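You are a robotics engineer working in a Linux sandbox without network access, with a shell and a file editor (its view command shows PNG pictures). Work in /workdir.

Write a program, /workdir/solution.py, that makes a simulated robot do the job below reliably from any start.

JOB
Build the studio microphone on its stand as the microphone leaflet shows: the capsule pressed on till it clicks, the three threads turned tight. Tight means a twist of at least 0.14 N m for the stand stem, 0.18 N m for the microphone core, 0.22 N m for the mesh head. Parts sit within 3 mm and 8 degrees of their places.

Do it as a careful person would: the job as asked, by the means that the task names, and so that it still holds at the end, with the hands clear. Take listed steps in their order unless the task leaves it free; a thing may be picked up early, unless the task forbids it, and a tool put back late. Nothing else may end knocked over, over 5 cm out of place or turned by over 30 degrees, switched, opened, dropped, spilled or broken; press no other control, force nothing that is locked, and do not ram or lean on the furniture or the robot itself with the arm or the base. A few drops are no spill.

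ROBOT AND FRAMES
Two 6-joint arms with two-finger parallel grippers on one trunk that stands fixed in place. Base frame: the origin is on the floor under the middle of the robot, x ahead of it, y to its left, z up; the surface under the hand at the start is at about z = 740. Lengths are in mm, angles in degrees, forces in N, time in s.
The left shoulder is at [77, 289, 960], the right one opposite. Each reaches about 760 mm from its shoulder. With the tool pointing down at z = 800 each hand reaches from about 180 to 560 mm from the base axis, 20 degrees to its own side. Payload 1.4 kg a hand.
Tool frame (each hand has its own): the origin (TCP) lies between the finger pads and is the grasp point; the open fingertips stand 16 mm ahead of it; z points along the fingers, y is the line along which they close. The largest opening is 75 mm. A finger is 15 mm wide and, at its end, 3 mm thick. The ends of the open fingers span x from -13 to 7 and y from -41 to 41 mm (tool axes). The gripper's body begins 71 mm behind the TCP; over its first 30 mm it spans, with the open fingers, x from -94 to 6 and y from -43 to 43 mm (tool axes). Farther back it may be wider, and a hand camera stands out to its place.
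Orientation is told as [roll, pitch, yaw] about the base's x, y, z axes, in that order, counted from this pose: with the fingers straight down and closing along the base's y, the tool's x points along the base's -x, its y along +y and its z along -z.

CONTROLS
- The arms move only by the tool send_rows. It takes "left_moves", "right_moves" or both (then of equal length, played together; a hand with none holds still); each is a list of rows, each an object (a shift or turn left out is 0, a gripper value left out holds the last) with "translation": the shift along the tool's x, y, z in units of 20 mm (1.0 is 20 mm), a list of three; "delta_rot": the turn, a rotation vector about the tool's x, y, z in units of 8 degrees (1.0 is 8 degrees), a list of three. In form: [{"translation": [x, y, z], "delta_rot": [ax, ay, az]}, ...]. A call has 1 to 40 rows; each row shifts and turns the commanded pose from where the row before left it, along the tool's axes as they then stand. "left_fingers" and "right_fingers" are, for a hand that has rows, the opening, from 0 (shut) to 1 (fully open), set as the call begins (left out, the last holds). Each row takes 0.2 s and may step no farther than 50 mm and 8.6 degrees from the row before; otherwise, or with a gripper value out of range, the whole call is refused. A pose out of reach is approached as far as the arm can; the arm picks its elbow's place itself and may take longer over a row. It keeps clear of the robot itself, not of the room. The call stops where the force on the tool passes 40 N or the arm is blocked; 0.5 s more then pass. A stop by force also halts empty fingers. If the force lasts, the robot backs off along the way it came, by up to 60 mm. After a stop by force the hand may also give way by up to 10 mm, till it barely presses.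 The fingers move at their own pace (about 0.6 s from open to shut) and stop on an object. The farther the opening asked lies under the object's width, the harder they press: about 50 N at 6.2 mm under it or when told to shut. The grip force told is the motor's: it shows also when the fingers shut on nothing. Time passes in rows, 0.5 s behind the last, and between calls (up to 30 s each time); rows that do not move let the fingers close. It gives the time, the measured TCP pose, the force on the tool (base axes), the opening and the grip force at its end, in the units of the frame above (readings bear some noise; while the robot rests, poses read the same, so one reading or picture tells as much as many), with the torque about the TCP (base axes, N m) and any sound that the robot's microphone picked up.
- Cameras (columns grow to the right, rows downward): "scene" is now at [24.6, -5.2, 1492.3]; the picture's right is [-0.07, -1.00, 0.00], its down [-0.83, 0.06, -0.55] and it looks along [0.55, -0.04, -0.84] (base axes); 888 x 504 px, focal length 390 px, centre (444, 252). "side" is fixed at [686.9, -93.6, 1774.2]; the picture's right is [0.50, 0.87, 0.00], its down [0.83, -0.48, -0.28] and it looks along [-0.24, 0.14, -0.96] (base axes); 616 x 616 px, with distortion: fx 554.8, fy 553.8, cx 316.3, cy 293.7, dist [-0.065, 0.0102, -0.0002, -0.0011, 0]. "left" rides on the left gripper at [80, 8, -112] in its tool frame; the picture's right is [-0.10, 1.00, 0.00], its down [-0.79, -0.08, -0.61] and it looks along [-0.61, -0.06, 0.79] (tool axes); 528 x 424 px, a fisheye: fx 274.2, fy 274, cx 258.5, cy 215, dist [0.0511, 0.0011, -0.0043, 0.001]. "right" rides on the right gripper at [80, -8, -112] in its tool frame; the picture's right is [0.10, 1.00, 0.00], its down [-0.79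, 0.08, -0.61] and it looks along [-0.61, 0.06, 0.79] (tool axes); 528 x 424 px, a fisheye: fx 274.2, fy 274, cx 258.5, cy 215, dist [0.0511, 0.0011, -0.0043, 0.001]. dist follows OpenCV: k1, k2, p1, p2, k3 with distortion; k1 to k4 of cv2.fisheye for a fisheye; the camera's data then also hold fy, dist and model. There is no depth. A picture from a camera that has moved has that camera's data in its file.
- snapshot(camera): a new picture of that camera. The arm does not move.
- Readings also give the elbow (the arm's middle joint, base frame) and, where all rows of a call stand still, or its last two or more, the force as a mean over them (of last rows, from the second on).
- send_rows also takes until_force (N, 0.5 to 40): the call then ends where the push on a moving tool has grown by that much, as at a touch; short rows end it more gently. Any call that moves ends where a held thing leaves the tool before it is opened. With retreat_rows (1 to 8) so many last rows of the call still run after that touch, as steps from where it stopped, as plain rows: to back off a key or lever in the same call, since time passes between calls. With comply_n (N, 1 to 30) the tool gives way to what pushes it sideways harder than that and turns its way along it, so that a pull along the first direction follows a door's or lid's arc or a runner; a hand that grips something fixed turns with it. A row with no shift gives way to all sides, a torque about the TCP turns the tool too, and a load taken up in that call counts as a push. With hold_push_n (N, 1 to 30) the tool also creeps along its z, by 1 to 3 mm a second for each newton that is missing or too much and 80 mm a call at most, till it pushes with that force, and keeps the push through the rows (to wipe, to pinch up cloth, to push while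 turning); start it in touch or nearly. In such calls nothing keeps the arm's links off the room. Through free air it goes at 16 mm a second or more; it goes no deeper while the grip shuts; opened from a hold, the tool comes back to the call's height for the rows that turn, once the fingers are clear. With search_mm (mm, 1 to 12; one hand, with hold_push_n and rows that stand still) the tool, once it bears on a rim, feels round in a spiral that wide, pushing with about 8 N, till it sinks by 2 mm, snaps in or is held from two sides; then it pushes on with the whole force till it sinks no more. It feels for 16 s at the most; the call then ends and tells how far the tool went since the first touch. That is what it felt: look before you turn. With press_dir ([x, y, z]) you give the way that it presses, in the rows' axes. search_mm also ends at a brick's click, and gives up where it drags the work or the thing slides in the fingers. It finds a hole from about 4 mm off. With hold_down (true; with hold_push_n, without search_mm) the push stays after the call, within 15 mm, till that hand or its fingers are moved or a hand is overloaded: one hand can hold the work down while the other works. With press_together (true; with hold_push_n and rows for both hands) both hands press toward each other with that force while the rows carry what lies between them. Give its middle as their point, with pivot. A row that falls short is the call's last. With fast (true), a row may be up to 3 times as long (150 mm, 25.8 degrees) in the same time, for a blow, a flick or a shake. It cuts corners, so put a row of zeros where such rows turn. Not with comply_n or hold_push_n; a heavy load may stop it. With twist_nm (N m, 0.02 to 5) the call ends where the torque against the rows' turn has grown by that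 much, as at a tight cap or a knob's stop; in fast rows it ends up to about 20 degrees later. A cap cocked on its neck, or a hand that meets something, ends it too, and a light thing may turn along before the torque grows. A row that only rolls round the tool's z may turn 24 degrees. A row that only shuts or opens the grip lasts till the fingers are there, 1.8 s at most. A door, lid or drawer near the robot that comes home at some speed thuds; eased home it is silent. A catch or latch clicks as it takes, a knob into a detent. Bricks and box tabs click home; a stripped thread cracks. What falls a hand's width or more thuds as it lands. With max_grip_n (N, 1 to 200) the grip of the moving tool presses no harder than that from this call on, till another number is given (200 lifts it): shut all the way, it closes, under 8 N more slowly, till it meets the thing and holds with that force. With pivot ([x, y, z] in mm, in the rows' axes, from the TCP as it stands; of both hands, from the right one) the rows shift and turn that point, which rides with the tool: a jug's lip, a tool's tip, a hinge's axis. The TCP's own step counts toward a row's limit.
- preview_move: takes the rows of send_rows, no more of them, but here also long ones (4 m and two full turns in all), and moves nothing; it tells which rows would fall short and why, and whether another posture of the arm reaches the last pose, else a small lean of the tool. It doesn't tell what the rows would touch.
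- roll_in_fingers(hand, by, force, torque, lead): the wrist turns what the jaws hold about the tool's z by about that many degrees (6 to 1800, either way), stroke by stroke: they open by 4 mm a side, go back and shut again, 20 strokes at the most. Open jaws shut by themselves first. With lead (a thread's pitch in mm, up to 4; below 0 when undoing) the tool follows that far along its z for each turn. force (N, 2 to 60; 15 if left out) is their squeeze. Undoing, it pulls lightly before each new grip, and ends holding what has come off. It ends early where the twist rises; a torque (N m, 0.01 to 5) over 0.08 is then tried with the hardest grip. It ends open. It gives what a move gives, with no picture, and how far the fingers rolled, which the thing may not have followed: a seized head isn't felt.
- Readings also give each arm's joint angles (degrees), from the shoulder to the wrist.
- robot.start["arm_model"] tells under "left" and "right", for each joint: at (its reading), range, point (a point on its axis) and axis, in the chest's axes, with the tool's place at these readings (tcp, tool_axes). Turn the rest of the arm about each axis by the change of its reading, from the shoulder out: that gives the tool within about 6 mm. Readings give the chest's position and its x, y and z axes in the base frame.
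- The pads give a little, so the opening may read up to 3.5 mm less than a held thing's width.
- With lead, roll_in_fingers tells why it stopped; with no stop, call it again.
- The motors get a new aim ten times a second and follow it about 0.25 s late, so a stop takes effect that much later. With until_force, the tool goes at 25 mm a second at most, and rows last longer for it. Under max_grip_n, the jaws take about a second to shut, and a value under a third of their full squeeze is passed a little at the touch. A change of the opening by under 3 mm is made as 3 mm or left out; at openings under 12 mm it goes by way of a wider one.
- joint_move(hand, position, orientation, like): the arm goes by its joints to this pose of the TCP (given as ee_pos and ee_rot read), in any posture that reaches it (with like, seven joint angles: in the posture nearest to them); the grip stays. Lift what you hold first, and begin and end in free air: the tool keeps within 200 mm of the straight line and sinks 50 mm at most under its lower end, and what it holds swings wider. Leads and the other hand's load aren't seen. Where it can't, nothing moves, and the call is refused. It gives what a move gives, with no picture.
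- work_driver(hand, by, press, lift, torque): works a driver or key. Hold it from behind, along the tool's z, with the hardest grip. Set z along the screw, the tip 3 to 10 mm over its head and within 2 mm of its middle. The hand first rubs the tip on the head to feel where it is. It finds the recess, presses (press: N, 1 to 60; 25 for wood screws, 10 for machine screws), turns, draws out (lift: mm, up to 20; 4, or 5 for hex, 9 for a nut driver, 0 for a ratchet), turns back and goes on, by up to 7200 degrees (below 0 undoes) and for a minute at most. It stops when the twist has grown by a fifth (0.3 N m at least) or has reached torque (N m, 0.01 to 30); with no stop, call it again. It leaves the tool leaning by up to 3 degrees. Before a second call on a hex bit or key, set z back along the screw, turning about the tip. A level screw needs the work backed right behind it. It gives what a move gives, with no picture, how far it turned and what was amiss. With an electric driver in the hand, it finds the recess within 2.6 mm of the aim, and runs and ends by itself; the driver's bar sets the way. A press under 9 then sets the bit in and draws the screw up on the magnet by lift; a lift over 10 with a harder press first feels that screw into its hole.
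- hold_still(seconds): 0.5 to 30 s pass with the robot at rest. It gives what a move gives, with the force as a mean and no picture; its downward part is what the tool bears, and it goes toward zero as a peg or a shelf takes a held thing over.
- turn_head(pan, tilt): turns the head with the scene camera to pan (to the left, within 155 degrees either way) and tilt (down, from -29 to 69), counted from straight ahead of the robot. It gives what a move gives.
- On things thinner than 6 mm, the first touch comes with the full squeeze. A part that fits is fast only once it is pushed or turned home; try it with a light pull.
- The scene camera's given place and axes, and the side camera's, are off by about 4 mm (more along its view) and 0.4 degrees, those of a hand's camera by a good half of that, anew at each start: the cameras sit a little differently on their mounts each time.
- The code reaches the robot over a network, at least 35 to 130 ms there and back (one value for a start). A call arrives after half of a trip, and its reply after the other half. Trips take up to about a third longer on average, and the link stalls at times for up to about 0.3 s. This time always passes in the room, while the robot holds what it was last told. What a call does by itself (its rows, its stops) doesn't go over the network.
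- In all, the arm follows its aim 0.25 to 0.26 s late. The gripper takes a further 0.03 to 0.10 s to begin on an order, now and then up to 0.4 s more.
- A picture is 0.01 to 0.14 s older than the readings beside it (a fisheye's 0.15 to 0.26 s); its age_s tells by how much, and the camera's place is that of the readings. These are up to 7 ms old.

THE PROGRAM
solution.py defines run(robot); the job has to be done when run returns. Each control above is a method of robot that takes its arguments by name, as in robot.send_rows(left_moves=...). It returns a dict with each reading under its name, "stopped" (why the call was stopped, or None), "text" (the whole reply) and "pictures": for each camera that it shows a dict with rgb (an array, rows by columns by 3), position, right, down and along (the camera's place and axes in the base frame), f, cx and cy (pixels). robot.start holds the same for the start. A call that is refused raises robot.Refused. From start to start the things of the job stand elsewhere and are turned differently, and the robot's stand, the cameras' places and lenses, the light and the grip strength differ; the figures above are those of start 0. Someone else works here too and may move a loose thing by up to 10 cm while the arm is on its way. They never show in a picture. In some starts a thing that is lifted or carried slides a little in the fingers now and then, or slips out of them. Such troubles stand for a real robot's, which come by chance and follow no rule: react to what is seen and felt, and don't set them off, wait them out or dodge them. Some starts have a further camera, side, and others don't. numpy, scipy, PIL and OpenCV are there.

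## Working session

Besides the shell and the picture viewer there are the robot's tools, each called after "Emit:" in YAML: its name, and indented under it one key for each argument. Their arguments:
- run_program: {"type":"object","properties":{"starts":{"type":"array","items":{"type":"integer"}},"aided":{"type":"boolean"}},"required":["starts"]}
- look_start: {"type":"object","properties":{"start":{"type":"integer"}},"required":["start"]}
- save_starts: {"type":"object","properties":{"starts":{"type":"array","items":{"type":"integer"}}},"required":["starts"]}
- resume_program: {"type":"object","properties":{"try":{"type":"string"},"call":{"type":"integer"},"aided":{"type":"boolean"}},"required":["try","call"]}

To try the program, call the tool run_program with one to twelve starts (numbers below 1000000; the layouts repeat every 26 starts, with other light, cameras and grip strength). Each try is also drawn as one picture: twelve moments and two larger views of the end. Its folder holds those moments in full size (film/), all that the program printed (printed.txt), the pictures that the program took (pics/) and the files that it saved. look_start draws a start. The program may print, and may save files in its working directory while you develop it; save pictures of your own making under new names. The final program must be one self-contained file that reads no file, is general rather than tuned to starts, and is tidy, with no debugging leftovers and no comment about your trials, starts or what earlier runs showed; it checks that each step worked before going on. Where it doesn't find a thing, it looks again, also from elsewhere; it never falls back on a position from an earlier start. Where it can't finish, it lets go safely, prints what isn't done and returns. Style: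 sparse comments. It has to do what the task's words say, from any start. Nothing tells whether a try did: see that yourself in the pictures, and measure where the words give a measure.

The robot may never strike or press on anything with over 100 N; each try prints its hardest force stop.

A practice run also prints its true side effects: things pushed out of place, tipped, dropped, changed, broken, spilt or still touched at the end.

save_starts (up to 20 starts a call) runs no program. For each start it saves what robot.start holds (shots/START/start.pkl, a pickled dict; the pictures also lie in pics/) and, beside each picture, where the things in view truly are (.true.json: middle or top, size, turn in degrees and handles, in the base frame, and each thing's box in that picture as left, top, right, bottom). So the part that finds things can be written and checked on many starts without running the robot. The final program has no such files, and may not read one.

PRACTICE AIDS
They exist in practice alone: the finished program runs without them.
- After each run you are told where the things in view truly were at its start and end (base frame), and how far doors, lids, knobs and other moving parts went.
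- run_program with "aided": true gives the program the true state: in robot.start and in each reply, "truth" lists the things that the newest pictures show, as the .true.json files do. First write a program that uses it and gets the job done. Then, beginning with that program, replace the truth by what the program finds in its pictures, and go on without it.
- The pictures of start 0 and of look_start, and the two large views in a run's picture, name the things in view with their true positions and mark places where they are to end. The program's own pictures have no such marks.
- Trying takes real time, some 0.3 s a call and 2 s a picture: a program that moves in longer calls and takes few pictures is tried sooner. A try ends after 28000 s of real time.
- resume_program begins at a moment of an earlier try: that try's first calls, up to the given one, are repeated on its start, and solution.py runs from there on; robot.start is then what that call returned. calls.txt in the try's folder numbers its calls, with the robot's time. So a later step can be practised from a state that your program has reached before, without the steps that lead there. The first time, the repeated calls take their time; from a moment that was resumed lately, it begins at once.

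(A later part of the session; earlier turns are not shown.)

```bash
cd /workdir; cat src/00* src/10_geometry.py src/20_camera.py src/30_parts.py src/35_room.py
```

```text
"""Builds the studio microphone on its stand.

Lengths are in mm, angles in degrees, poses are 4x4 matrices in the base frame. Every round part
has its origin in the middle of its underside and z along its axis.
"""
import itertools
from collections import namedtuple
from functools import cached_property

import cv2
import numpy as np
from scipy.sparse.csgraph import dijkstra
from scipy.spatial.transform import Rotation

X, Y, Z = np.eye(3)
TOOL_DOWN = np.diag([-1.0, 1.0, -1.0])


class Trouble(Exception):
    """A step did not work out."""


# ---------------------------------------------------------------- geometry

def norm(v):
    return np.linalg.norm(v, axis=-1)


def unit(v):
    return v / (norm(v)[..., None] + 1e-12)


def dot(a, b):
    return (a * b).sum(-1)


def angle_between(a, b):
    return np.degrees(np.arccos(np.clip(dot(a, b), -1, 1)))


def turn(vector):
    """Rotation matrices for rotation vectors in degrees."""
    v = np.radians(vector)
    return Rotation.from_rotvec(v.reshape(-1, 3)).as_matrix().reshape(v.shape + (3,))


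def about(axis, angle):
    return turn(np.multiply.outer(angle, axis))


def turn_vector(R):
    return np.degrees(Rotation.from_matrix(R).as_rotvec())


def heading(angle):
    return about(Z, angle)[..., 0]


def bearing(v):
    return np.degrees(np.arctan2(v[..., 1], v[..., 0]))


def pose(R=np.eye(3), p=(0, 0, 0)):
    T = np.zeros(np.broadcast_shapes(np.shape(R)[:-2], np.shape(p)[:-1]) + (4, 4))
    T[..., :3, :3], T[..., :3, 3], T[..., 3, 3] = R, p, 1
    return T


def shift(p):
    return pose(p=p)


def rotate(R, v):
    return (R[..., :3, :3] @ np.asarray(v, float)[..., None])[..., 0]


def inverse(T):
    R = np.swapaxes(T[..., :3, :3], -1, -2)
    return pose(R, -rotate(R, T[..., :3, 3]))


def carry(T, points):
    """Points (n, 3) under the poses T (..., 4, 4)."""
    return np.asarray(points) @ np.swapaxes(T[..., :3, :3], -1, -2) + T[..., None, :3, 3]


def nudge(T, step):
    """Shift by step[:3] and turn by step[3:] about the pose's own origin, in the outer axes."""
    return pose(turn(step[..., 3:]) @ T[..., :3, :3], T[..., :3, 3] + step[..., :3])


def step_between(A, B):
    R = B[..., :3, :3] @ np.swapaxes(A[..., :3, :3], -1, -2)
    return np.concatenate([B[..., :3, 3] - A[..., :3, 3], turn_vector(R)], -1)


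def swing(point, axis, angle):
    """The motion that turns the world about a line."""
    return shift(point) @ pose(about(axis, angle)) @ shift(-np.asarray(point))


def axis_pose(origin, axis):
    """A pose with z along axis."""
    z = unit(np.asarray(axis, float))
    x = unit(np.cross(np.where(np.abs(z[..., 2:]) > 0.9, Y, Z), z))
    return pose(np.stack([x, np.cross(z, x), z], -1), origin)


def aim(yaw, pitch, roll=0.0):
    """Tool axes: fingers pitched from straight down toward the heading yaw, rolled about themselves."""
    return about(Z, yaw) @ about(Y, -np.asarray(pitch, float)) @ TOOL_DOWN @ about(Z, roll)


def straight(A, B, mm=10.0, degrees=4.0):
    """Poses from A (left out) to B along a line."""
    step = step_between(A, B)
    n = int(np.ceil(max(norm(step[:3]) / mm, norm(step[3:]) / degrees, 1e-6)))
    return nudge(A, np.outer(np.arange(1, n + 1) / n, step))


def grid(*values):
    return [g.ravel() for g in np.meshgrid(*values, indexing="ij")]


def robust_fit(residuals, x, steps, prior, sigma, weight=1.0, rounds=3):
    """Gauss-Newton with outliers weighed down; residuals takes a batch of parameter vectors."""
    for _ in range(rounds):
        r = residuals(np.vstack([x, x + np.diag(steps)]))
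        J, r = ((r[1:] - r[0]) / steps[:, None]).T, r[0]
        w = weight / (sigma * (1 + (r / (2 * sigma)) ** 2)) ** 2
        info = J.T @ (J * w[:, None]) + prior
        x = x - np.linalg.solve(info, J.T @ (w * r) + prior @ x)
    return x, info


# ---------------------------------------------------------------- kinematics

class Chain:
    """One arm. Its six joints are counted from the pose with the upper arm upright and the tool down."""

    UPPER, FORE, WRIST, TOOL = 264.0, np.array([245.0, 0, 60]), 73.95, np.array([44.0, 0, 166.3])
    LIMITS = np.array([[-140, 140], [-88, 118], [-88, 85], [-178, -2], [-88, 88], [-118, 118]], float)

    def __init__(self, start, side):
        points = np.array(start["arm_model"][side]["point"]) + start["chest position"]
        self.root = np.r_[points[0, :2], points[1, 2]]
        self.neck = norm(points[1] - self.root)

    def links(self, q):
        """Shoulder, elbow, fourth joint, wrist centre, and the tool's pose."""
        base = about(Z, q[..., 0])
        upper, fore, wrist = (base @ about(Y, q[..., 1:k].sum(-1)) for k in (2, 3, 4))
        shoulder = self.root + self.neck * base[..., 0]
        elbow = shoulder + self.UPPER * upper[..., 2]
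        fourth = elbow + fore @ self.FORE
        centre = fourth - self.WRIST * wrist[..., 2]
        R = wrist @ about(X, q[..., 4]) @ about(Z, q[..., 5]) @ TOOL_DOWN
        return shoulder, elbow, fourth, centre, pose(R, centre + R @ self.TOOL)

    def tool(self, q):
        return self.links(q)[4]

    def joints(self, T):
        """Joint angles for the poses T; not a number where the arm is too short."""
        R = T[..., :3, :3]
        w = T[..., :3, 3] - R @ self.TOOL - self.root
        yaw = bearing(w)
        M = about(Z, -yaw) @ R @ TOOL_DOWN
        pitch = np.arctan2(M[..., 0, 2], M[..., 2, 2])
        r = norm(w[..., :2]) - self.neck + self.WRIST * np.sin(pitch)
        h = w[..., 2] + self.WRIST * np.cos(pitch)
        d, a, b = np.hypot(r, h), self.UPPER, norm(self.FORE)
        with np.errstate(invalid="ignore"):
            upper = np.arctan2(r, h) - np.arccos((a * a + d * d - b * b) / (2 * a * d))
            bend = np.pi / 2 - np.arccos((a * a + b * b - d * d) / (2 * a * b))
        fore = bend + np.arctan2(self.FORE[2], self.FORE[0])
        return np.degrees(np.stack([np.radians(yaw), upper, fore, pitch - upper - fore,
                                    -np.arcsin(np.clip(M[..., 1, 2], -1, 1)),
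                                    np.arctan2(M[..., 1, 0], M[..., 1, 1])], -1))

    def room(self, q):
        """Degrees left to the nearest joint limit or to the stretched elbow."""
        room = np.minimum(q - self.LIMITS[:, 0], self.LIMITS[:, 1] - q).min(-1)
        return np.nan_to_num(np.minimum(room, (q[..., 2] + 68) / 2), nan=-90)

    def jacobian(self, q):
        """Tool motion (mm, degrees) per degree of each joint."""
        return step_between(self.tool(q), self.tool(q + 0.01 * np.eye(6))).T / 0.01

    def gravity(self, q):
        """Rough torques (N m) of the arm's weight on its joints."""
        shoulder, elbow, fourth, centre, T = self.links(q)
        hand = T[..., :3, 3] + rotate(T, [-30, 0, -110])
        out = heading(q[..., 0])
        side = np.cross(Z, out)
        on_fourth = 9 * (hand - fourth)
        on_elbow = 9 * (hand - elbow) + 10 * (fourth - elbow)
        on_shoulder = on_elbow + 30 * (elbow - shoulder)
        roll = -9 * dot(hand - centre, side) * np.cos(np.radians(q[..., 1:4].sum(-1)))
        return np.stack([dot(on_shoulder, out), dot(on_elbow, out), dot(on_fourth, out), roll], -1) / 1000


# ---------------------------------------------------------------- cameras

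def sample(image, uv):
    flat = np.asarray(uv, np.float32).reshape(-1, 2)
    n = len(flat)
    rows = np.resize(flat, (max(1, -(-n // 1024)) * 1024, 2)).reshape(-1, 1024, 2)
    out = cv2.remap(image, rows, None, cv2.INTER_LINEAR, borderMode=cv2.BORDER_REPLICATE)
    return out.reshape((-1,) + image.shape[2:])[:n].reshape(uv.shape[:-1] + image.shape[2:])


class View:
    """A picture with its lens and the pose T of its camera (x right, y down, z along)."""

    def __init__(self, picture):
        self.rgb = picture["rgb"].astype(np.float32)
        axes = np.array([picture["right"], picture["down"], picture["along"]]).T
        self.T = pose(Rotation.from_matrix(axes).as_matrix(), picture["position"])
        self.focal = np.array([picture["f"], picture.get("fy", picture["f"])])
        self.centre = np.array([picture["cx"], picture["cy"]]) - 0.5
        self.fisheye = picture["dist"] if picture.get("model") == "fisheye" else None
        self.log = np.log(cv2.GaussianBlur(self.rgb, (0, 0), 0.8) + 6)
        self.green = self.log[..., 1] - self.log[..., 0]
        self.bright = self.log.mean(-1)
        self.covered = np.zeros(self.green.shape, np.uint8)

    @cached_property
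    def slopes(self):
        """Colour slopes along the columns and the rows, relative to the light around; shading counts less."""
        smooth = cv2.GaussianBlur(self.rgb, (0, 0), 0.8)
        light = cv2.GaussianBlur(self.rgb, (0, 0), 3.0) + 14
        slopes = [np.gradient(smooth, axis=k) / light for k in (1, 0)]
        return [2.5 * s - 1.8 * s.mean(-1, keepdims=True) for s in slopes]

    @property
    def eye(self):
        return self.T[:3, 3]

    def _stretch(self, angle):
        k, a = self.fisheye, angle * angle
        return 1 + a * (k[0] + a * (k[1] + a * (k[2] + a * k[3])))

    def lens(self, q):
        """Pixels of points given in the camera's axes."""
        if self.fisheye is None:
            return q[..., :2] / np.maximum(q[..., 2:], 1e-3) * self.focal + self.centre
        r = np.hypot(q[..., 0], q[..., 1]) + 1e-9
        angle = np.arctan2(r, q[..., 2])
        return q[..., :2] * (angle * self._stretch(angle) / r)[..., None] * self.focal + self.centre

    def pixels(self, points):
        return self.lens((points - self.eye) @ self.T[:3, :3])

    def rays(self, uv):
        xy = (uv - self.centre) / self.focal
        angle = r = norm(xy) + 1e-9
        if self.fisheye is None:
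            angle = np.arctan(r)
        else:
            for _ in range(6):
                angle = r / self._stretch(angle)
        return np.concatenate([xy * (np.sin(angle) / r)[..., None], np.cos(angle)[..., None]], -1) @ self.T[:3, :3].T

    def ground(self, uv, z):
        d = self.rays(uv)
        return self.eye + d * ((z - self.eye[2]) / np.minimum(d[..., 2], -1e-3))[..., None]

    def pixel_grid(self):
        h, w = self.green.shape
        return np.stack(np.meshgrid(np.arange(w, dtype=float), np.arange(h, dtype=float)), -1)

    def inside(self, uv, border=5):
        h, w = self.green.shape
        ok = (uv >= border).all(-1) & (uv[..., 0] < w - border) & (uv[..., 1] < h - border)
        ok &= sample(self.covered, uv) == 0
        return ok if self.fisheye is None else ok & (norm(uv - self.centre) < 305)

    def shade(self, mask, points, grow):
        """Marks in mask what a convex thing with these points covers."""
        points = points[dot(unit(points - self.eye), self.T[:3, 2]) > 0.2]
        if len(points) > 2:
            hull = cv2.convexHull(np.round(self.pixels(points)).astype(np.int32))
            cv2.fillConvexPoly(mask, hull, 255)
            cv2.polylines(mask, [hull], True, 255, 2 * grow + 1)

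    def across(self, points, tangents, outward):
        """Pixels of edge points, with the picture's directions along and across each edge."""
        uv = self.pixels(points)
        along = unit(self.pixels(points + 0.3 * tangents) - uv)
        normal = along[:, ::-1] * [1, -1]
        return uv, along, normal * np.where(dot(normal, self.pixels(points + 0.3 * outward) - uv) < 0, -1, 1)[:, None]

    @staticmethod
    def profiles(image, uv, along, normal, offsets):
        line = uv[:, None] + offsets[:, None] * normal[:, None]
        return sum(sample(image, line + k * along[:, None]) for k in (-1.5, 0, 1.5)) / 3

    def find_steps(self, image, floor, points, tangents, outward, reach):
        """Where image falls outward by most, from above floor, near each edge point."""
        uv, along, normal = self.across(points, tangents, outward)
        offsets = np.arange(-reach - 2, reach + 2.1, 0.5)
        level = self.profiles(image, uv, along, normal, offsets)
        fall = (level[:, :-8] - level[:, 8:]) * (level[:, :-8] > floor)
        uv = uv + offsets[4:-4][fall.argmax(1), None] * normal
        colour = self.profiles(self.rgb, uv, along, normal, np.arange(-3, 3.1, 0.25))
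        first, last = colour[:, :3].mean(1)[:, None], colour[:, -3:].mean(1)[:, None]
        share = dot(colour - first, last - first) / (dot(last - first, last - first) + 1e-6)
        uv = uv + normal * np.clip(0.25 * (0.5 - np.clip(share, -0.2, 1.2))[:, 3:-3].sum(1), -2, 2)[:, None]
        return uv, normal, (fall.max(1) > 0.1) & self.inside(uv)

    def locate(self, outline, image, floor, covariance):
        """Refines the camera's pose on known edges, and with eight unknowns also the place of the loose ones.

        Gives the step, its covariance, which edge points were matched and which are loose.
        """
        start, prior, step = self.T, np.linalg.inv(covariance), np.zeros(len(covariance))

        def project(points, loose, steps):
            slide = steps[..., 6:] @ np.eye(3)[:len(step) - 6]
            points = points + loose[:, None] * slide[..., None, :]
            return self.lens(carry(inverse(nudge(start, steps[..., :6])), points))

        points, _, _, loose = outline()
        seen = self.inside(self.pixels(points))
        if seen.sum() < 12:
            return step, covariance, np.zeros(len(points), bool), loose
        moved = project(points[seen], loose[seen], np.linalg.cholesky(covariance).T)
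        doubt = np.percentile(np.sqrt(((moved - self.pixels(points[seen])) ** 2).sum((0, 2))), 70)
        for reach in [r for r in (32, 22, 14, 8) if r < 3 * doubt] + [5, 3, 3]:
            points, tangents, outward, loose = outline()
            slid = points + np.outer(loose, step[6:] @ np.eye(3)[:len(step) - 6])
            uv, normal, ok = self.find_steps(image, floor, slid, tangents, outward, reach)

            def misses(steps):
                return dot(project(points, loose, steps) - uv, normal)

            step, info = robust_fit(misses, step, np.full(len(step), 0.01), prior, max(0.3, reach / 5 - 0.3), 0.3 * ok)
            self.T = nudge(start, step[:6])
        return step, np.linalg.inv(info), ok & (np.abs(misses(step)) < 0.8), loose


# ---------------------------------------------------------------- the work board

TABLE_Z, BOARD_Z = 740.0, 752.0
BOARD_HALF = np.array([135.0, 310.0])


def polyline(corners, spacing):
    """Points and directions along a chain of corners."""
    points, tangents = [], []
    for a, b in zip(corners, corners[1:]):
        n = max(1, round(norm(b - a) / spacing))
        points.append(a + np.outer((np.arange(n) + 0.5) / n, b - a))
        tangents.append(np.tile(unit(b - a), (n, 1)))
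    return np.vstack(points), np.vstack(tangents)


def rectangle(half, spacing):
    signs = np.array([[1, 1, 0], [-1, 1, 0], [-1, -1, 0], [1, -1, 0], [1, 1, 0]])
    points, tangents = polyline(signs * np.r_[half, 0], spacing)
    return points, tangents, np.cross(tangents, Z)


def green_outline(board, base, eye):
    """The edges of the board's green top: its rim and, where its place is known, the stand base's outline."""
    points, tangents, outward = rectangle(BOARD_HALF, 8)
    edges = [(carry(board, points), rotate(board, tangents), rotate(board, outward), np.zeros(len(points), bool))]
    if base is not None:
        out = heading(np.arange(0, 360, 4.0))
        facing = dot(out, eye - base - 72 * out)
        for side, (r, z, fillet) in ((facing > 15, (67.5, 5.3, 5.3)), (facing < -15, (68.5, 10, 4.4))):
            n = out[side]
            centres = base + r * n + z * Z
            bulge = unit((eye - centres)[:, 2:] * n - dot(eye - centres, n)[:, None] * Z)
            edges.append((centres + fillet * bulge, np.cross(Z, n), -bulge, np.ones(len(n), bool)))
    return tuple(map(np.concatenate, zip(*edges)))


def board_colour(view, board):
    """The board's log colour in this picture, or None where too little of it shows."""
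    x, y = grid(np.arange(-125, 126, 8.0), np.arange(-300, 301, 8.0))
    uv = view.pixels(carry(board, np.c_[x, y, 0 * x]))
    colours = sample(view.log, uv[view.inside(uv)])
    green = colours[:, 1] - colours[:, 0]
    if len(green) < 30 or np.percentile(green, 90) < 0.1:
        return None
    colours = colours[green > np.percentile(green, 90) - 0.08]
    return np.median(colours - colours.mean(1)[:, None], 0) + np.percentile(colours.mean(1), 65)


def locate_on_board(view, board, base, covariance):
    colour = board_colour(view, board)
    floor = np.inf if colour is None else colour[1] - colour[0] - 0.16
    return view.locate(lambda: green_outline(board, base, view.eye), view.green, floor, covariance)


def find_board(view):
    """The pose of the middle of the board's top in the head camera's picture, or None."""
    place = view.ground(view.pixel_grid(), BOARD_Z)
    near = (np.abs(place[..., 0] - 500) < 350) & (np.abs(place[..., 1]) < 650)
    green = cv2.medianBlur(view.green, 5)
    mask = near & (green > np.percentile(green[near], 95) - 0.13)
    count, labels, stats, _ = cv2.connectedComponentsWithStats(
        cv2.morphologyEx(mask.astype(np.uint8), cv2.MORPH_OPEN, np.ones((3, 3))))
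    if count < 2:
        return None
    top = place[labels == 1 + stats[1:, cv2.CC_STAT_AREA].argmax()]
    middle, size, yaw = cv2.minAreaRect(top[:, :2].astype(np.float32))
    if np.abs(np.sort(size) - 2 * BOARD_HALF).max() > 45:
        return None
    yaw = (yaw + (90 if size[0] > size[1] else 0) + 90) % 180 - 90
    board = pose(about(Z, yaw), [*middle, BOARD_Z])
    told = view.T
    if locate_on_board(view, board, None, np.diag([8, 8, 5, 0.4, 0.4, 1.0]) ** 2)[2].sum() < 90:
        return None
    seen = told @ inverse(view.T) @ board
    level = pose(about(Z, bearing(seen[:3, 0])), [*seen[:2, 3], BOARD_Z])
    view.T = level @ inverse(board) @ view.T
    return level


# ---------------------------------------------------------------- parts

# A cylinder (half: radius, half height) or a box (three half sizes), and the room to leave round it.
Solid = namedtuple("Solid", "T half pad")
Band = namedtuple("Band", "radius low high")

# Means and spreads of red over green, blue over green, brightness (logs, against the board) and graininess.
LOOKS = {
    "hole": [(0.32, -0.12, -1.0, 0.05), (0.08, 0.13, 0.65, 0.07)],
    "black": [(0.27, 0.02, -0.95, 0.04), (0.09, 0.12, 0.45, 0.06)],
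    "metal": [(0.28, -0.06, -0.2, 0.08), (0.10, 0.09, 0.42, 0.07)],
    "mesh": [(0.28, -0.03, -0.25, 0.17), (0.07, 0.08, 0.45, 0.08)],
    "works": [(0.28, -0.10, -0.6, 0.12), (0.17, 0.25, 0.6, 0.09)],
    "red": [(1.4, -0.06, -0.65, 0.04), (0.35, 0.10, 0.42, 0.08)],
    "blue": [(-0.1, 0.48, -0.6, 0.06), (0.18, 0.15, 0.42, 0.08)],
    "beige": [(0.3, -0.10, 0.05, 0.03), (0.05, 0.06, 0.42, 0.035)],
    "gold": [(0.26, -0.9, -0.8, 0.08), (0.15, 0.38, 0.55, 0.09)],
    "white": [(0.27, 0.0, 0.55, 0.06), (0.05, 0.06, 0.3, 0.08)]}


class Part:
    """A round part. Its profile runs from the middle of the underside to that of the top, as (r, z, look).

    pose is where the part is believed to lie, None while that is unknown.
    """

    def __init__(self, name, profile, grips=(0,), squeeze=30, either_way=False):
        self.name, self.squeeze, self.either_way = name, squeeze, either_way
        corners = np.array([(0, 0)] + [corner[:2] for corner in profile], float)
        self.sides = [(a, b, corner[2]) for a, b, corner in zip(corners, corners[1:], profile)]
        walls = [(a[0], a[1], b[1]) for a, b, _ in self.sides if a[0] == b[0]]
        runs = [list(run) for _, run in itertools.groupby(walls, lambda wall: wall[0])]
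        self.bands = [Band(run[0][0], run[0][1], run[-1][2]) for run in runs]
        self.grips = [self.bands[k] for k in grips]
        self.radius, self.height = corners.max(0)
        self.hull = self._surface(3.5)[0]
        self.skin = self._surface(np.sqrt(self.radius * min(self.height, 50)) / 5)
        self.pose = None
        self.fitted = False

    def _surface(self, spacing):
        """Points on the surface, their normals scaled by area, and their looks."""
        rings = []
        for a, b, look in self.sides:
            rows = max(1, round(norm(b - a) / spacing))
            for k in range(rows if look else 0):
                (r, z), (dr, dz) = a + (b - a) * (k + 0.5) / rows, (b - a) / rows
                n = max(4, round(2 * np.pi * r / spacing))
                out = heading((np.arange(n) + k / 2) * 360 / n)
                rings.append((r * out + z * Z, (dz * out - dr * Z) * 2 * np.pi * r / n, np.full(n, list(LOOKS).index(look))))
        return tuple(map(np.concatenate, zip(*rings)))

    def outline(self, eye, spacing):
        """Points, directions and lengths of the edges that face an eye given in the part's frame."""
        edges = []
        for (a, b, _), (_, c, _) in zip(self.sides, self.sides[1:]):
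            n = max(8, round(2 * np.pi * b[0] / spacing))
            out = heading(np.arange(n) * 360 / n)
            points = b[0] * out + b[1] * Z
            faces = [dot(dz * out - dr * Z, eye - points) > 0 for dr, dz in (b - a, c - b)]
            seen = faces[0] | faces[1]
            edges.append((points[seen], np.cross(Z, out[seen]), np.full(seen.sum(), 2 * np.pi * b[0] / n)))
        for r, low, high in self.bands:
            n = max(2, round((high - low) / spacing))
            heights = low + (np.arange(n) + 0.5) * (high - low) / n
            for sign in (1, -1) if norm(eye[:2]) > r else ():
                out = heading(bearing(eye) + sign * np.degrees(np.arccos(r / norm(eye[:2]))))
                edges.append((r * out + np.outer(heights, Z), np.tile(Z, (n, 1)), np.full(n, (high - low) / n)))
        return tuple(map(np.concatenate, zip(*edges)))

    def middle(self, T=None):
        T = self.pose if T is None else T
        return T[..., :3, 3] + T[..., :3, 2] * self.height / 2

    def around(self, middle, axis):
        return axis_pose(middle - unit(axis) * self.height / 2, axis)

    def solids(self, pad, T=None):
        T = self.pose if T is None else T
        return [Solid(T @ shift([0, 0, (b.low + b.high) / 2]), (b.radius, (b.high - b.low) / 2), pad)
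                for b in self.bands]

    def balls(self):
        """Points along the rims and walls, as balls without radius."""
        out = heading(np.arange(0, 360, 30.0))
        points = [b.radius * out + z * Z for b in self.bands
                  for z in np.linspace(b.low, b.high, 2 + int((b.high - b.low) / 25))]
        return np.c_[np.vstack(points), np.zeros(12 * len(points))]

    def lowest(self, T):
        """Height of the lowest point under the poses T."""
        up = T[..., 2, 2]
        return T[..., 2, 3] + np.min([z * up - b.radius * np.sqrt(np.maximum(0, 1 - up * up))
                                      for b in self.bands for z in (b.low, b.high)], 0)

    def rest(self, T, board):
        """The poses T (n, 4, 4), raised or lowered till the part touches the table or the board."""
        inside = (BOARD_HALF - np.abs(carry(inverse(board), self.middle(T))[:, :2])).min(1)
        lift = np.where(inside > 0, BOARD_Z, TABLE_Z) - self.lowest(T)
        edge = np.abs(inside) < np.hypot(self.radius, self.height / 2)
        points = carry(inverse(board) @ T[edge], self.hull)
        over = (np.abs(points[..., 0]) < BOARD_HALF[0]) & (np.abs(points[..., 1]) < BOARD_HALF[1])
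        lift[edge] = np.maximum(TABLE_Z - self.lowest(T[edge]), np.where(over, -points[..., 2], -np.inf).max(1))
        return shift(np.outer(lift, Z)) @ T


def make_parts():
    return [
        Part("stand base", [(72, 0, "black"), (72, 14, "black"), (19, 14, "black"), (12, 24, "black"),
                            (4.6, 24, "black"), (4.6, 33, "metal"), (0, 33, "metal")]),
        Part("stand stem", [(5, 0, "hole"), (12, 0, "metal"), (12, 42, "metal"), (4.5, 42, "metal"),
                            (4.5, 62, "metal"), (0, 62, "metal")]),
        Part("rubber damper", [(4.8, 0, None), (16.8, 0, "red"), (16.8, 10, "red"), (4.8, 10, "red"), (0, 10, None)],
             squeeze=10, either_way=True),
        Part("microphone core", [(5.5, 0, "hole"), (21.8, 0, "black"), (21.8, 18, "black"), (16.5, 18, "black"),
                                 (16.5, 68, "works"), (17.5, 68, "metal"), (17.5, 82, "metal"), (2.7, 82, "metal"),
                                 (2.7, 91, "gold"), (0, 91, "gold")], grips=(0, 1, 2)),
        Part("sleeve", [(18.2, 0, "hole"), (22, 0, "beige"), (22, 48, "beige"), (18.2, 48, "beige"), (0, 48, "hole")],
             squeeze=15, either_way=True),
        Part("trim ring", [(18.4, 0, None), (22.8, 0, "blue"), (22.8, 9, "blue"), (18.4, 9, "blue"), (0, 9, None)],
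             squeeze=12, either_way=True),
        Part("capsule", [(2.7, 0, "hole"), (12.5, 0, "gold"), (12.5, 19.7, "gold"), (9.8, 20, "gold"), (0, 20, "white")]),
        Part("mesh head", [(18.5, 0, "hole"), (22.5, 0, "metal"), (22.5, 11.7, "metal"), (22.5, 45, "mesh"),
                           (20.2, 46, "metal"), (0, 46, "mesh")])]


# ---------------------------------------------------------------- keeping clear

# Through a finger: z, the pad's back edge in x (its front edge is at PAD_FRONT), the thickness.
FINGER = np.array([[14.7, -8, 3.2], [7, -13.5, 4.2], [-1.5, -22, 5.5], [-14, -31, 8.3], [-26, -40, 13.3],
                   [-43, -65, 20], [-60, -90, 26]])
PAD_FRONT = 7.0


def hand_balls(opening):
    """The hand as balls (x, y, z, radius) in the tool's frame."""
    balls = []
    for z, back, thickness in FINGER:
        r = thickness / 2
        count = 2 + int((PAD_FRONT - back - thickness) / max(8, 1.4 * r))
        balls += [(x, sign * (opening / 2 + r), z, r)
                  for x in np.linspace(back + r, PAD_FRONT - r, count) for sign in (1, -1)]
    balls += [(x, y, -87, 17) for x in (-80, -56, -32, -8) for y in (-30, 0, 30)]
    balls += [(-44, 0, -125, 42), (-44, 0, -166, 45), (15, 0, -125, 12), (40, 0, -124, 12), (62, 0, -122, 14),
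              (85, 0, -119, 26)]
    return np.array(balls, float)


def hand_pieces(opening):
    """Corner points of the two fingers and the body, in the tool's frame."""
    finger = np.array([(x, opening / 2 + y, z) for z, back, thickness in FINGER
                       for x in (back, PAD_FRONT) for y in (0, thickness)])
    body = np.c_[tuple(grid(np.linspace(-94, 8, 4), np.linspace(-50, 50, 5), np.array([-56.0, -100, -160])))]
    return finger, finger * [1, -1, 1], body


def corners(solid):
    if len(solid.half) == 3:
        return carry(solid.T, np.c_[tuple(grid(*[np.linspace(-h, h, 3) for h in solid.half]))])
    rim = solid.half[0] * heading(np.arange(0, 360, 20.0))
    return carry(solid.T, np.vstack([rim - solid.half[1] * Z, rim + solid.half[1] * Z]))


def box(T, low, high, pad):
    low, high = np.array(low, float), np.array(high, float)
    return Solid(T @ shift((low + high) / 2), (high - low) / 2, pad)


def gaps(points, solid):
    """Signed distances of points from a solid."""
    q = np.abs((points - solid.T[:3, 3]) @ solid.T[:3, :3])
    if len(solid.half) == 2:
        q = np.stack([np.hypot(q[..., 0], q[..., 1]), q[..., 2]], -1)
    q = q - solid.half
    return norm(np.maximum(q, 0)) + np.minimum(q.max(-1), 0) - solid.pad


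def clearance(centres, radii, solids, enough=40.0):
    """The least gap of each set of balls (n, m, 3) to the solids, up to enough."""
    least = np.full(len(centres), enough)
    middle = (centres.max(1) + centres.min(1)) / 2
    size = (norm(centres - middle[:, None]) + radii).max(1)
    for solid in solids:
        near = gaps(middle, solid) - size < least
        if near.any():
            least[near] = np.minimum(least[near], (gaps(centres[near], solid) - radii).min(1))
    return least


def rod(a, b, radius, pad=0):
    return Solid(axis_pose((a + b) / 2, b - a), (radius, norm(b - a) / 2), pad)


def floors(board):
    return [box(board, [-900, -1500, -300], [900, 1500, TABLE_Z - BOARD_Z], 0),
            box(board, [*-BOARD_HALF, -50], [*BOARD_HALF, 0], 0)]


def furniture(board):
    """The board's peg and holder, the robot's own stand, and the space that other people's things take up."""
    return [box(board, [-65, 135, -5], [-55, 145, 8], 2),
            box(board, [60, -255, -5], [84, -225, 16], 2),
            box(pose(), [-400, -470, 0], [185, 470, 895], 10),
            box(board, [340, -1500, -50], [900, 1500, 280], 5),
            box(board, [-125, -1500, -50], [125, -335, 32], 3),
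            box(board, [125, -1500, -50], [900, -335, 65], 3),
            box(board, [-900, 640, -50], [900, 1500, 150], 5)]cat: 'src/00*': No such file or directory
```

```bash
cd /workdir; cat src/40_arm.py
```

```text
# ---------------------------------------------------------------- arms

STIFFNESS = np.radians([80, 80, 80, 10, 10, 10])
FRICTION = np.array([0.22, 0.3, 0.3, 0.2, 0.2, 0.22])
LEVERS = np.array([8.0, 8, 7, 4, 3, 2])
DEAD_BAND = np.array([0.07, 0.07, 0.08, 0.15, 0.2, 0.4])
FINGER_RIDGE = np.array([[5.8, 3.5, 12], [5.8, 4.2, 7.5], [5.8, 5.3, 0.7], [5.8, 7.7, -12.2], [5.8, 9.5, -17.4],
                         [5.8, 13.7, -27], [5.8, 17.2, -35.8], [5.8, 21.9, -47]])
FINGER_BACK = np.array([[-3, 0.3, 15.2], [-8.1, 0.3, 13.2], [-13.5, 0.3, 7.3], [-21.7, 0.45, -1.6], [-28.7, 0.9, -11],
                        [-36.3, 1.4, -19.9]])
CAMERA_PLACE = np.array([79.5, 7.8, -111.9])
CAMERA_AXES = np.array([[-0.0976, -0.7872, -0.609], [0.9952, -0.0771, -0.0598], [0.0001, -0.6119, 0.791]])


def finger_outline(opening):
    edges = []
    for sign in (1, -1):
        for line, outward in ((FINGER_RIDGE, sign * Y), (FINGER_BACK, Z - 3 * sign * Y)):
            points, tangents = polyline((line + [0, opening / 2, 0]) * [1, sign, 1], 3)
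            edges.append((points, tangents, np.tile(unit(outward), (len(points), 1)), np.zeros(len(points), bool)))
    return tuple(map(np.concatenate, zip(*edges)))


class Calibration:
    """How the hand and its camera truly lie for given readings, as a Kalman filter fed by pictures."""

    OFFSET, ROOT, SAG, MOUNT, LOCAL = slice(0, 6), slice(6, 9), slice(9, 13), slice(13, 19), slice(19, 25)
    SPREAD = np.r_[1, 1, 1, 1.8, 1.8, 2, 7, 7, 5, 0.05, 0.1, 0.3, 0.3, 2.2, 2.2, 2.2, 0.3, 0.3, 0.3,
                   0.8, 0.8, 1.0, 0.2, 0.2, 0.25]
    PLAY = 0.12

    def __init__(self, chain, side):
        self.chain = chain
        self.x = np.zeros(len(self.SPREAD))
        self.x[self.SAG] = 0.02, 0.1, 0.1, 0
        self.P = np.diag(self.SPREAD ** 2)
        self.slack = 0.0
        mirror = np.array([1, 1 if side == "left" else -1, 1])
        axes = mirror[:, None] * CAMERA_AXES * [mirror[1], 1, 1]
        self.nominal_mount = pose(Rotation.from_matrix(axes).as_matrix(), CAMERA_PLACE * mirror)

    def _bend(self, q, x):
        bend = x[..., self.OFFSET].copy() + 0 * q
        bend[..., 0] -= self.slack
        bend[..., 1:5] += x[..., self.SAG] * self.chain.gravity(q)
        return bend

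    def tool(self, q, x=None):
        x = self.x if x is None else x
        return nudge(shift(x[..., self.ROOT]) @ self.chain.tool(q + self._bend(q, x)), x[..., self.LOCAL])

    def joints(self, T):
        """The readings at which the tool truly has the poses T."""
        true = self.chain.joints(shift(-self.x[self.ROOT]) @ nudge(T, -self.x[self.LOCAL]))
        return true - self._bend(np.nan_to_num(true) - self.x[self.OFFSET], self.x)

    def mount(self, x=None):
        return nudge(self.nominal_mount, (self.x if x is None else x)[..., self.MOUNT])

    def moved(self, change):
        self.slack = np.clip(self.slack + change[0], -self.PLAY, self.PLAY)
        keep = np.ones(len(self.x))
        keep[self.LOCAL] = np.exp(-norm(change) / 40 - 0.02)
        self.x *= keep
        self.P = self.P * np.outer(keep, keep) + np.diag((1 - keep ** 2) * self.SPREAD ** 2)

    def _learn(self, view, camera, locate, least, loose=()):
        view.T = camera(self.x)
        J = step_between(view.T, camera(self.x + 0.01 * np.eye(len(self.x)))).T / 0.01
        before = np.diag(np.r_[np.zeros(6), loose] ** 2)
        before[:6, :6] = J @ self.P @ J.T
        step, after, matched, is_loose = locate(before)
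        good = matched.sum() >= least and step @ np.linalg.solve(before, step) < 40
        if good:
            gain = self.P @ J.T @ np.linalg.inv(before[:6, :6])
            self.x = self.x + gain @ step[:6]
            self.P = self.P - gain @ (before - after)[:6, :6] @ gain.T
        view.T = camera(self.x)
        return (step[6:], np.sqrt(np.trace(after[6:, 6:])), (matched & is_loose).sum()) if good else None

    def learn_mount(self, view, opening):
        return self._learn(view, self.mount, lambda spread: view.locate(
            lambda: finger_outline(opening), -view.bright, -np.inf, spread), 45)

    def learn_place(self, view, q, board, base, doubt):
        """Learns from the board's edges. Gives the base's shift, the doubt left and its edges matched, or None."""
        return self._learn(view, lambda x: self.tool(q, x) @ self.mount(x),
                           lambda spread: locate_on_board(view, board, base, spread), 30, [doubt, doubt])


class Arm:
    """One arm with its hand. Poses handed in and out are true ones; the calibration stands between."""

    def __init__(self, robot, side):
        self.robot, self.side = robot, side
        self.chain = Chain(robot.start, side)
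        self.model = Calibration(self.chain, side)
        self.q, self.load = None, np.zeros((0, 4))
        self.read(robot.start)
        self.command = self.q.copy()

    def read(self, reply):
        side = self.side
        R = Rotation.from_euler("xyz", reply[side + "_ee_rot"], degrees=True).as_matrix() @ TOOL_DOWN
        q = self.chain.joints(pose(R, reply[side + "_ee_pos"]))
        if self.q is not None:
            self.model.moved(q - self.q)
        self.q, self.reply = q, reply
        self.opening = reply[side + "_gripper_width"]
        self.force = np.array(reply[side + "_wrist_force"])
        self.torque = np.array(reply[side + "_moment"])

    @property
    def pose(self):
        return self.model.tool(self.q)

    def run(self, commands, opening=None, **options):
        """Plays joint commands, one a row. False where the robot cut them short."""
        commands = np.array(commands)
        if np.isnan(commands).any():
            raise Trouble("a pose is out of reach")
        if opening is not None:
            options[self.side + "_fingers"] = float(np.clip(opening / 75, 0, 1))
        for first in range(0, len(commands), 40):
            chunk = np.vstack([self.command, commands[first:first + 40]])
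            poses = self.chain.tool(chunk)
            steps = inverse(poses[:-1]) @ poses[1:]
            rows = [{"translation": (D[:3, 3] / 20).tolist(), "delta_rot": (turn_vector(D[:3, :3]) / 8).tolist()}
                    for D in steps]
            self.read(self.robot.send_rows(**{self.side + "_moves": rows}, **options))
            self.command = chunk[-1]
            if self.reply["stopped"] or any(key.startswith(self.side + " hand out of reach") for key in self.reply):
                self.command = self.q.copy()
                return False
        return True

    def go_by_joints(self, position):
        """Goes to a place in free air, tool down; the robot's command is then known exactly."""
        self.read(self.robot.joint_move(hand=self.side, position=position, orientation=[0, 0, 0]))
        self.command = self.chain.joints(pose(TOOL_DOWN, position))

    def follow(self, waypoints, speed=1.0, **options):
        """Moves through joint waypoints, easing in and out and lingering at corners."""
        q = np.vstack([self.command, waypoints])
        if np.isnan(q).any():
            raise Trouble("a pose is out of reach")
        q = np.vstack([np.linspace(a, b, int(np.abs(b - a).max()) + 2) for a, b in zip(q, q[1:])])
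        poses = self.chain.tool(q)
        steps = step_between(poses[:-1], poses[1:])
        cost = np.max([norm(steps[:, :3]) / 38, norm(steps[:, 3:]) / 7.5, np.abs(np.diff(q, axis=0)).max(1) / 9], 0)
        if len(q) > 3:
            ways = unit(np.diff(q, axis=0) * LEVERS)
            cost[1:-1] += (cost[1:-1] < 1e-9) * (1 - dot(ways[:-2], ways[2:])) * speed * (norm(q[-1] - q[0]) > 5)
        time = np.r_[0, np.cumsum(cost / speed + 1e-9)]
        n = int(np.ceil(time[-1] + min(2, 2 * time[-1])))
        pace = np.minimum(1, np.minimum(np.arange(1, n + 1), np.arange(n, 0, -1)) / 2.9)
        at = np.cumsum(pace) / pace.sum() * time[-1]
        return self.run(np.array([np.interp(at, time, joint) for joint in q.T]).T, **options)

    def line(self, target, speed=1.0, **options):
        return self.follow(self.model.joints(straight(self.pose, target)), speed, **options)

    def settle(self, target, within=0.6, rounds=5):
        """Trims the command, past the joints' friction, till the readings show the tool at the target."""
        for _ in range(rounds):
            miss = step_between(self.pose, target)
            if norm(miss[:3]) < within and norm(miss[3:]) < within:
                break
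            error, lead = self.model.joints(target) - self.q, self.command - self.q
            way = np.sign(error)
            lead = np.where(np.abs(error) > DEAD_BAND * within, way * np.maximum(way * lead, FRICTION) + error, lead)
            self.follow([self.q + lead], 0.5)

    def lean(self, q, force, torque=(0, 0, 0)):
        """The lead of the command with which the tool exerts this force (N) and torque (N m)."""
        return self.chain.jacobian(q).T @ np.r_[np.degrees(force) / 1000, torque] / STIFFNESS

    @property
    def effort(self):
        """Force and torque that the tool exerts, from how far the joints trail their command."""
        wrench = np.linalg.solve(self.chain.jacobian(self.q).T, STIFFNESS * (self.command - self.q))
        return np.r_[np.radians(wrench[:3]) * 1000, wrench[3:]]

    def fingers(self, opening, **options):
        rows = 1 + int(abs(opening - self.opening) / 15)
        return self.run([self.command] * rows, opening, **options)

    def grip(self, force):
        return self.run([self.command] * 6, 0, max_grip_n=force)

    def snapshot(self):
        view = View(self.robot.snapshot(camera=self.side)["pictures"][self.side])
        view.T = self.pose @ self.model.mount()
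        return view

    def gap(self, q, solids, opening=None, load=None):
        """Clearance of the forearm, the hand and its load at the joint angles q (n, 6)."""
        balls = np.vstack([hand_balls(self.opening if opening is None else opening),
                           self.load if load is None else load])
        shoulder, elbow, fourth, _, _ = self.chain.links(q)
        T = self.model.tool(q)
        links = np.stack([fourth, (2 * fourth + elbow) / 3], 1)
        upper = shoulder[:, None] + np.linspace(-0.2, 1, 7)[:, None] * (elbow - shoulder)[:, None]
        own = norm(upper - carry(T, [CAMERA_PLACE * [1, 0, 1]])).min(1) - 88
        return np.min([clearance(carry(T, balls[:, :3]), balls[:, 3], solids),
                       clearance(links, np.array([55.0, 55.0]), solids), np.where(own < 0, own, np.inf)], 0)

    def solids(self):
        """The arm as it stands, for the other one to keep clear of."""
        shoulder, elbow, fourth, centre, _ = self.chain.links(self.q)
        T, half = self.pose, self.opening / 2
        return [rod(shoulder, elbow, 15, 45), rod(elbow, fourth, 20, 45), rod(fourth, centre, 10, 45),
                box(T, [-94, -48, -200], [8, 48, -56], 10), box(T, [8, -20, -140], [105, 20, -95], 10),
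                box(T, [-65, -half - 22, -56], [7, half + 22, -20], 10),
                box(T, [-32, -half - 8, -20], [7, half + 8, 16], 10)]

    def _raised(self, q):
        """Postures that lift the hand from q, drawing it back or tipping it up where the arm is too short."""
        T, found = self.model.tool(q), []
        back, tip = grid(np.arange(0, 161, 20.0), np.arange(0, 41, 5.0))
        order = np.argsort(back + 3 * tip)
        steps = np.c_[-np.outer(back, heading(q[0])), -np.outer(tip, heading(q[0] + 90))][order]
        for up, drawn in ((25, 0), (50, 0), (90, 0), (150, 20), (220, 60), (40, 50), (120, 130), (260, 160)):
            options = self.model.joints(nudge(T, steps + np.r_[up * Z - drawn * heading(q[0]), 0, 0, 0]))
            found += list(options[self.chain.room(options) > 2][:1])
        return found

    def route(self, goal, solids):
        """Joint waypoints that lead to goal clear of the solids: the shortest way through a few drawn postures."""
        ends = np.array([self.q, goal])
        tight = self.gap(ends, solids)

        def free(q, margin):
            away = norm((q[:, None] - ends) * LEVERS)
            return self.gap(q, solids) > np.minimum(margin, (tight - 0.7 + away / 6).min(1))

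        draw = np.random.default_rng(0)
        seeds = np.array(self._raised(self.q) + self._raised(goal) + list(ends))
        share = draw.random((500, 1))
        drawn = share * draw.choice(seeds, 500) + (1 - share) * draw.choice(seeds, 500)
        drawn += draw.normal(size=(500, 6)) * [4, 12, 10, 14, 10, 10] - [0, 8, 0, 8, 0, 0]
        drawn = drawn[self.chain.room(drawn) > 3]
        for margin in (28, 15, 5):
            nodes = np.vstack([ends, seeds[:-2][free(seeds[:-2], margin)], drawn[free(drawn, margin + 8)][:70]])
            lengths, sound = norm((nodes[:, None] - nodes) * LEVERS) + 30, set()
            for _ in range(250):
                before = dijkstra(lengths, indices=1, return_predecessors=True)[1]
                if before[0] < 0:
                    break
                path = [0]
                while path[-1] != 1:
                    path.append(before[path[-1]])
                for a, b in set(zip(path, path[1:])) - sound:
                    if free(np.linspace(nodes[a], nodes[b], int(lengths[a, b] / 5)), margin).all():
                        sound.add((a, b))
                    else:
                        lengths[a, b] = lengths[b, a] = np.inf
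                if sound.issuperset(zip(path, path[1:])):
                    return nodes[path[1:]]
        raise Trouble("the %s hand has no free way" % self.side)

    def way_out(self, T, height, solids, opening=None):
        """Joint waypoints, from T on, that raise the hand within the plane of its pads as far as it can go."""
        closing, best = T[:3, 1], np.zeros((0, 6))
        up, home = (unit(way - dot(way, closing) * closing) for way in (Z, unit((self.chain.root - T[:3, 3]) * [1, 1, 0])))
        back = unit(-T[:3, 2] + dot(T[:3, 2], up) * up)
        share = np.linspace(0, 1, int(height / 3) + 2)[:, None]
        for tip, aside in itertools.product((0, 8, -8, 18, -18), (0 * up, 0.3 * home, 0.5 * back, 0.7 * home, 1.2 * back)):
            q = self.model.joints(nudge(T, share * np.r_[height * (up + aside), tip * closing]))
            q = q[np.minimum.accumulate(self.chain.room(q)) > 0.5]
            gaps = self.gap(q, solids, opening)
            q = q[np.minimum.accumulate(gaps) > np.minimum(gaps[:1], 6) - 1]
            best = q if len(q) > len(best) else best
            if len(best) == len(share):
                break
        if not len(best):
            raise Trouble("a pose is out of reach")
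        return best

    def travel(self, goal, solids, speed=1.0, **options):
        if not self.follow(self.route(goal, solids), speed, **options):
            raise Trouble("the %s hand was stopped on its way" % self.side)

    def vantage(self, point, distance, solids, screens, shun=None, rise=52):
        """Joint angles for a look at point past the screens, and its cost; across the sight from shun, if given."""
        side, up, low, far = grid(np.arange(0, 360, 15.0), np.arange(5, 81, 10.0), np.array([-10.0, 2, 14, 26]),
                                  np.array([1, 1.25, 1.6, 2.1]))
        sight = aim(side, 90 - up)[..., 2]
        R = aim(side, 90 - up + low - 37.7)
        q = self.model.joints(pose(R, point - (distance * far)[:, None] * sight - R @ self.model.mount()[:3, 3]))
        cost = norm(q - self.q) / 150 + np.abs(up - rise) / 25 + np.abs(low - 12) / 25 + 2.5 * np.log(far)
        cost += np.maximum(0, 1 - self.chain.room(q) / 15)
        if shun is not None:
            cost += 4 * np.cos(np.radians(side - bearing(point - shun))) ** 2
        keep = np.flatnonzero(self.chain.room(q) > 4)
        keep = keep[self.gap(q[keep], solids) > 18]
        if not len(keep):
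            return None, np.inf
        rays = point - (np.linspace(0.12, 1, 36) * distance * far[keep, None])[..., None] * sight[keep, None]
        free = clearance(rays, np.zeros(36), [screen._replace(pad=0) for screen in screens])
        cost = cost[keep] + np.clip(14 - free, 0, 20) / 3
        return q[keep[cost.argmin()]], cost.min()
```

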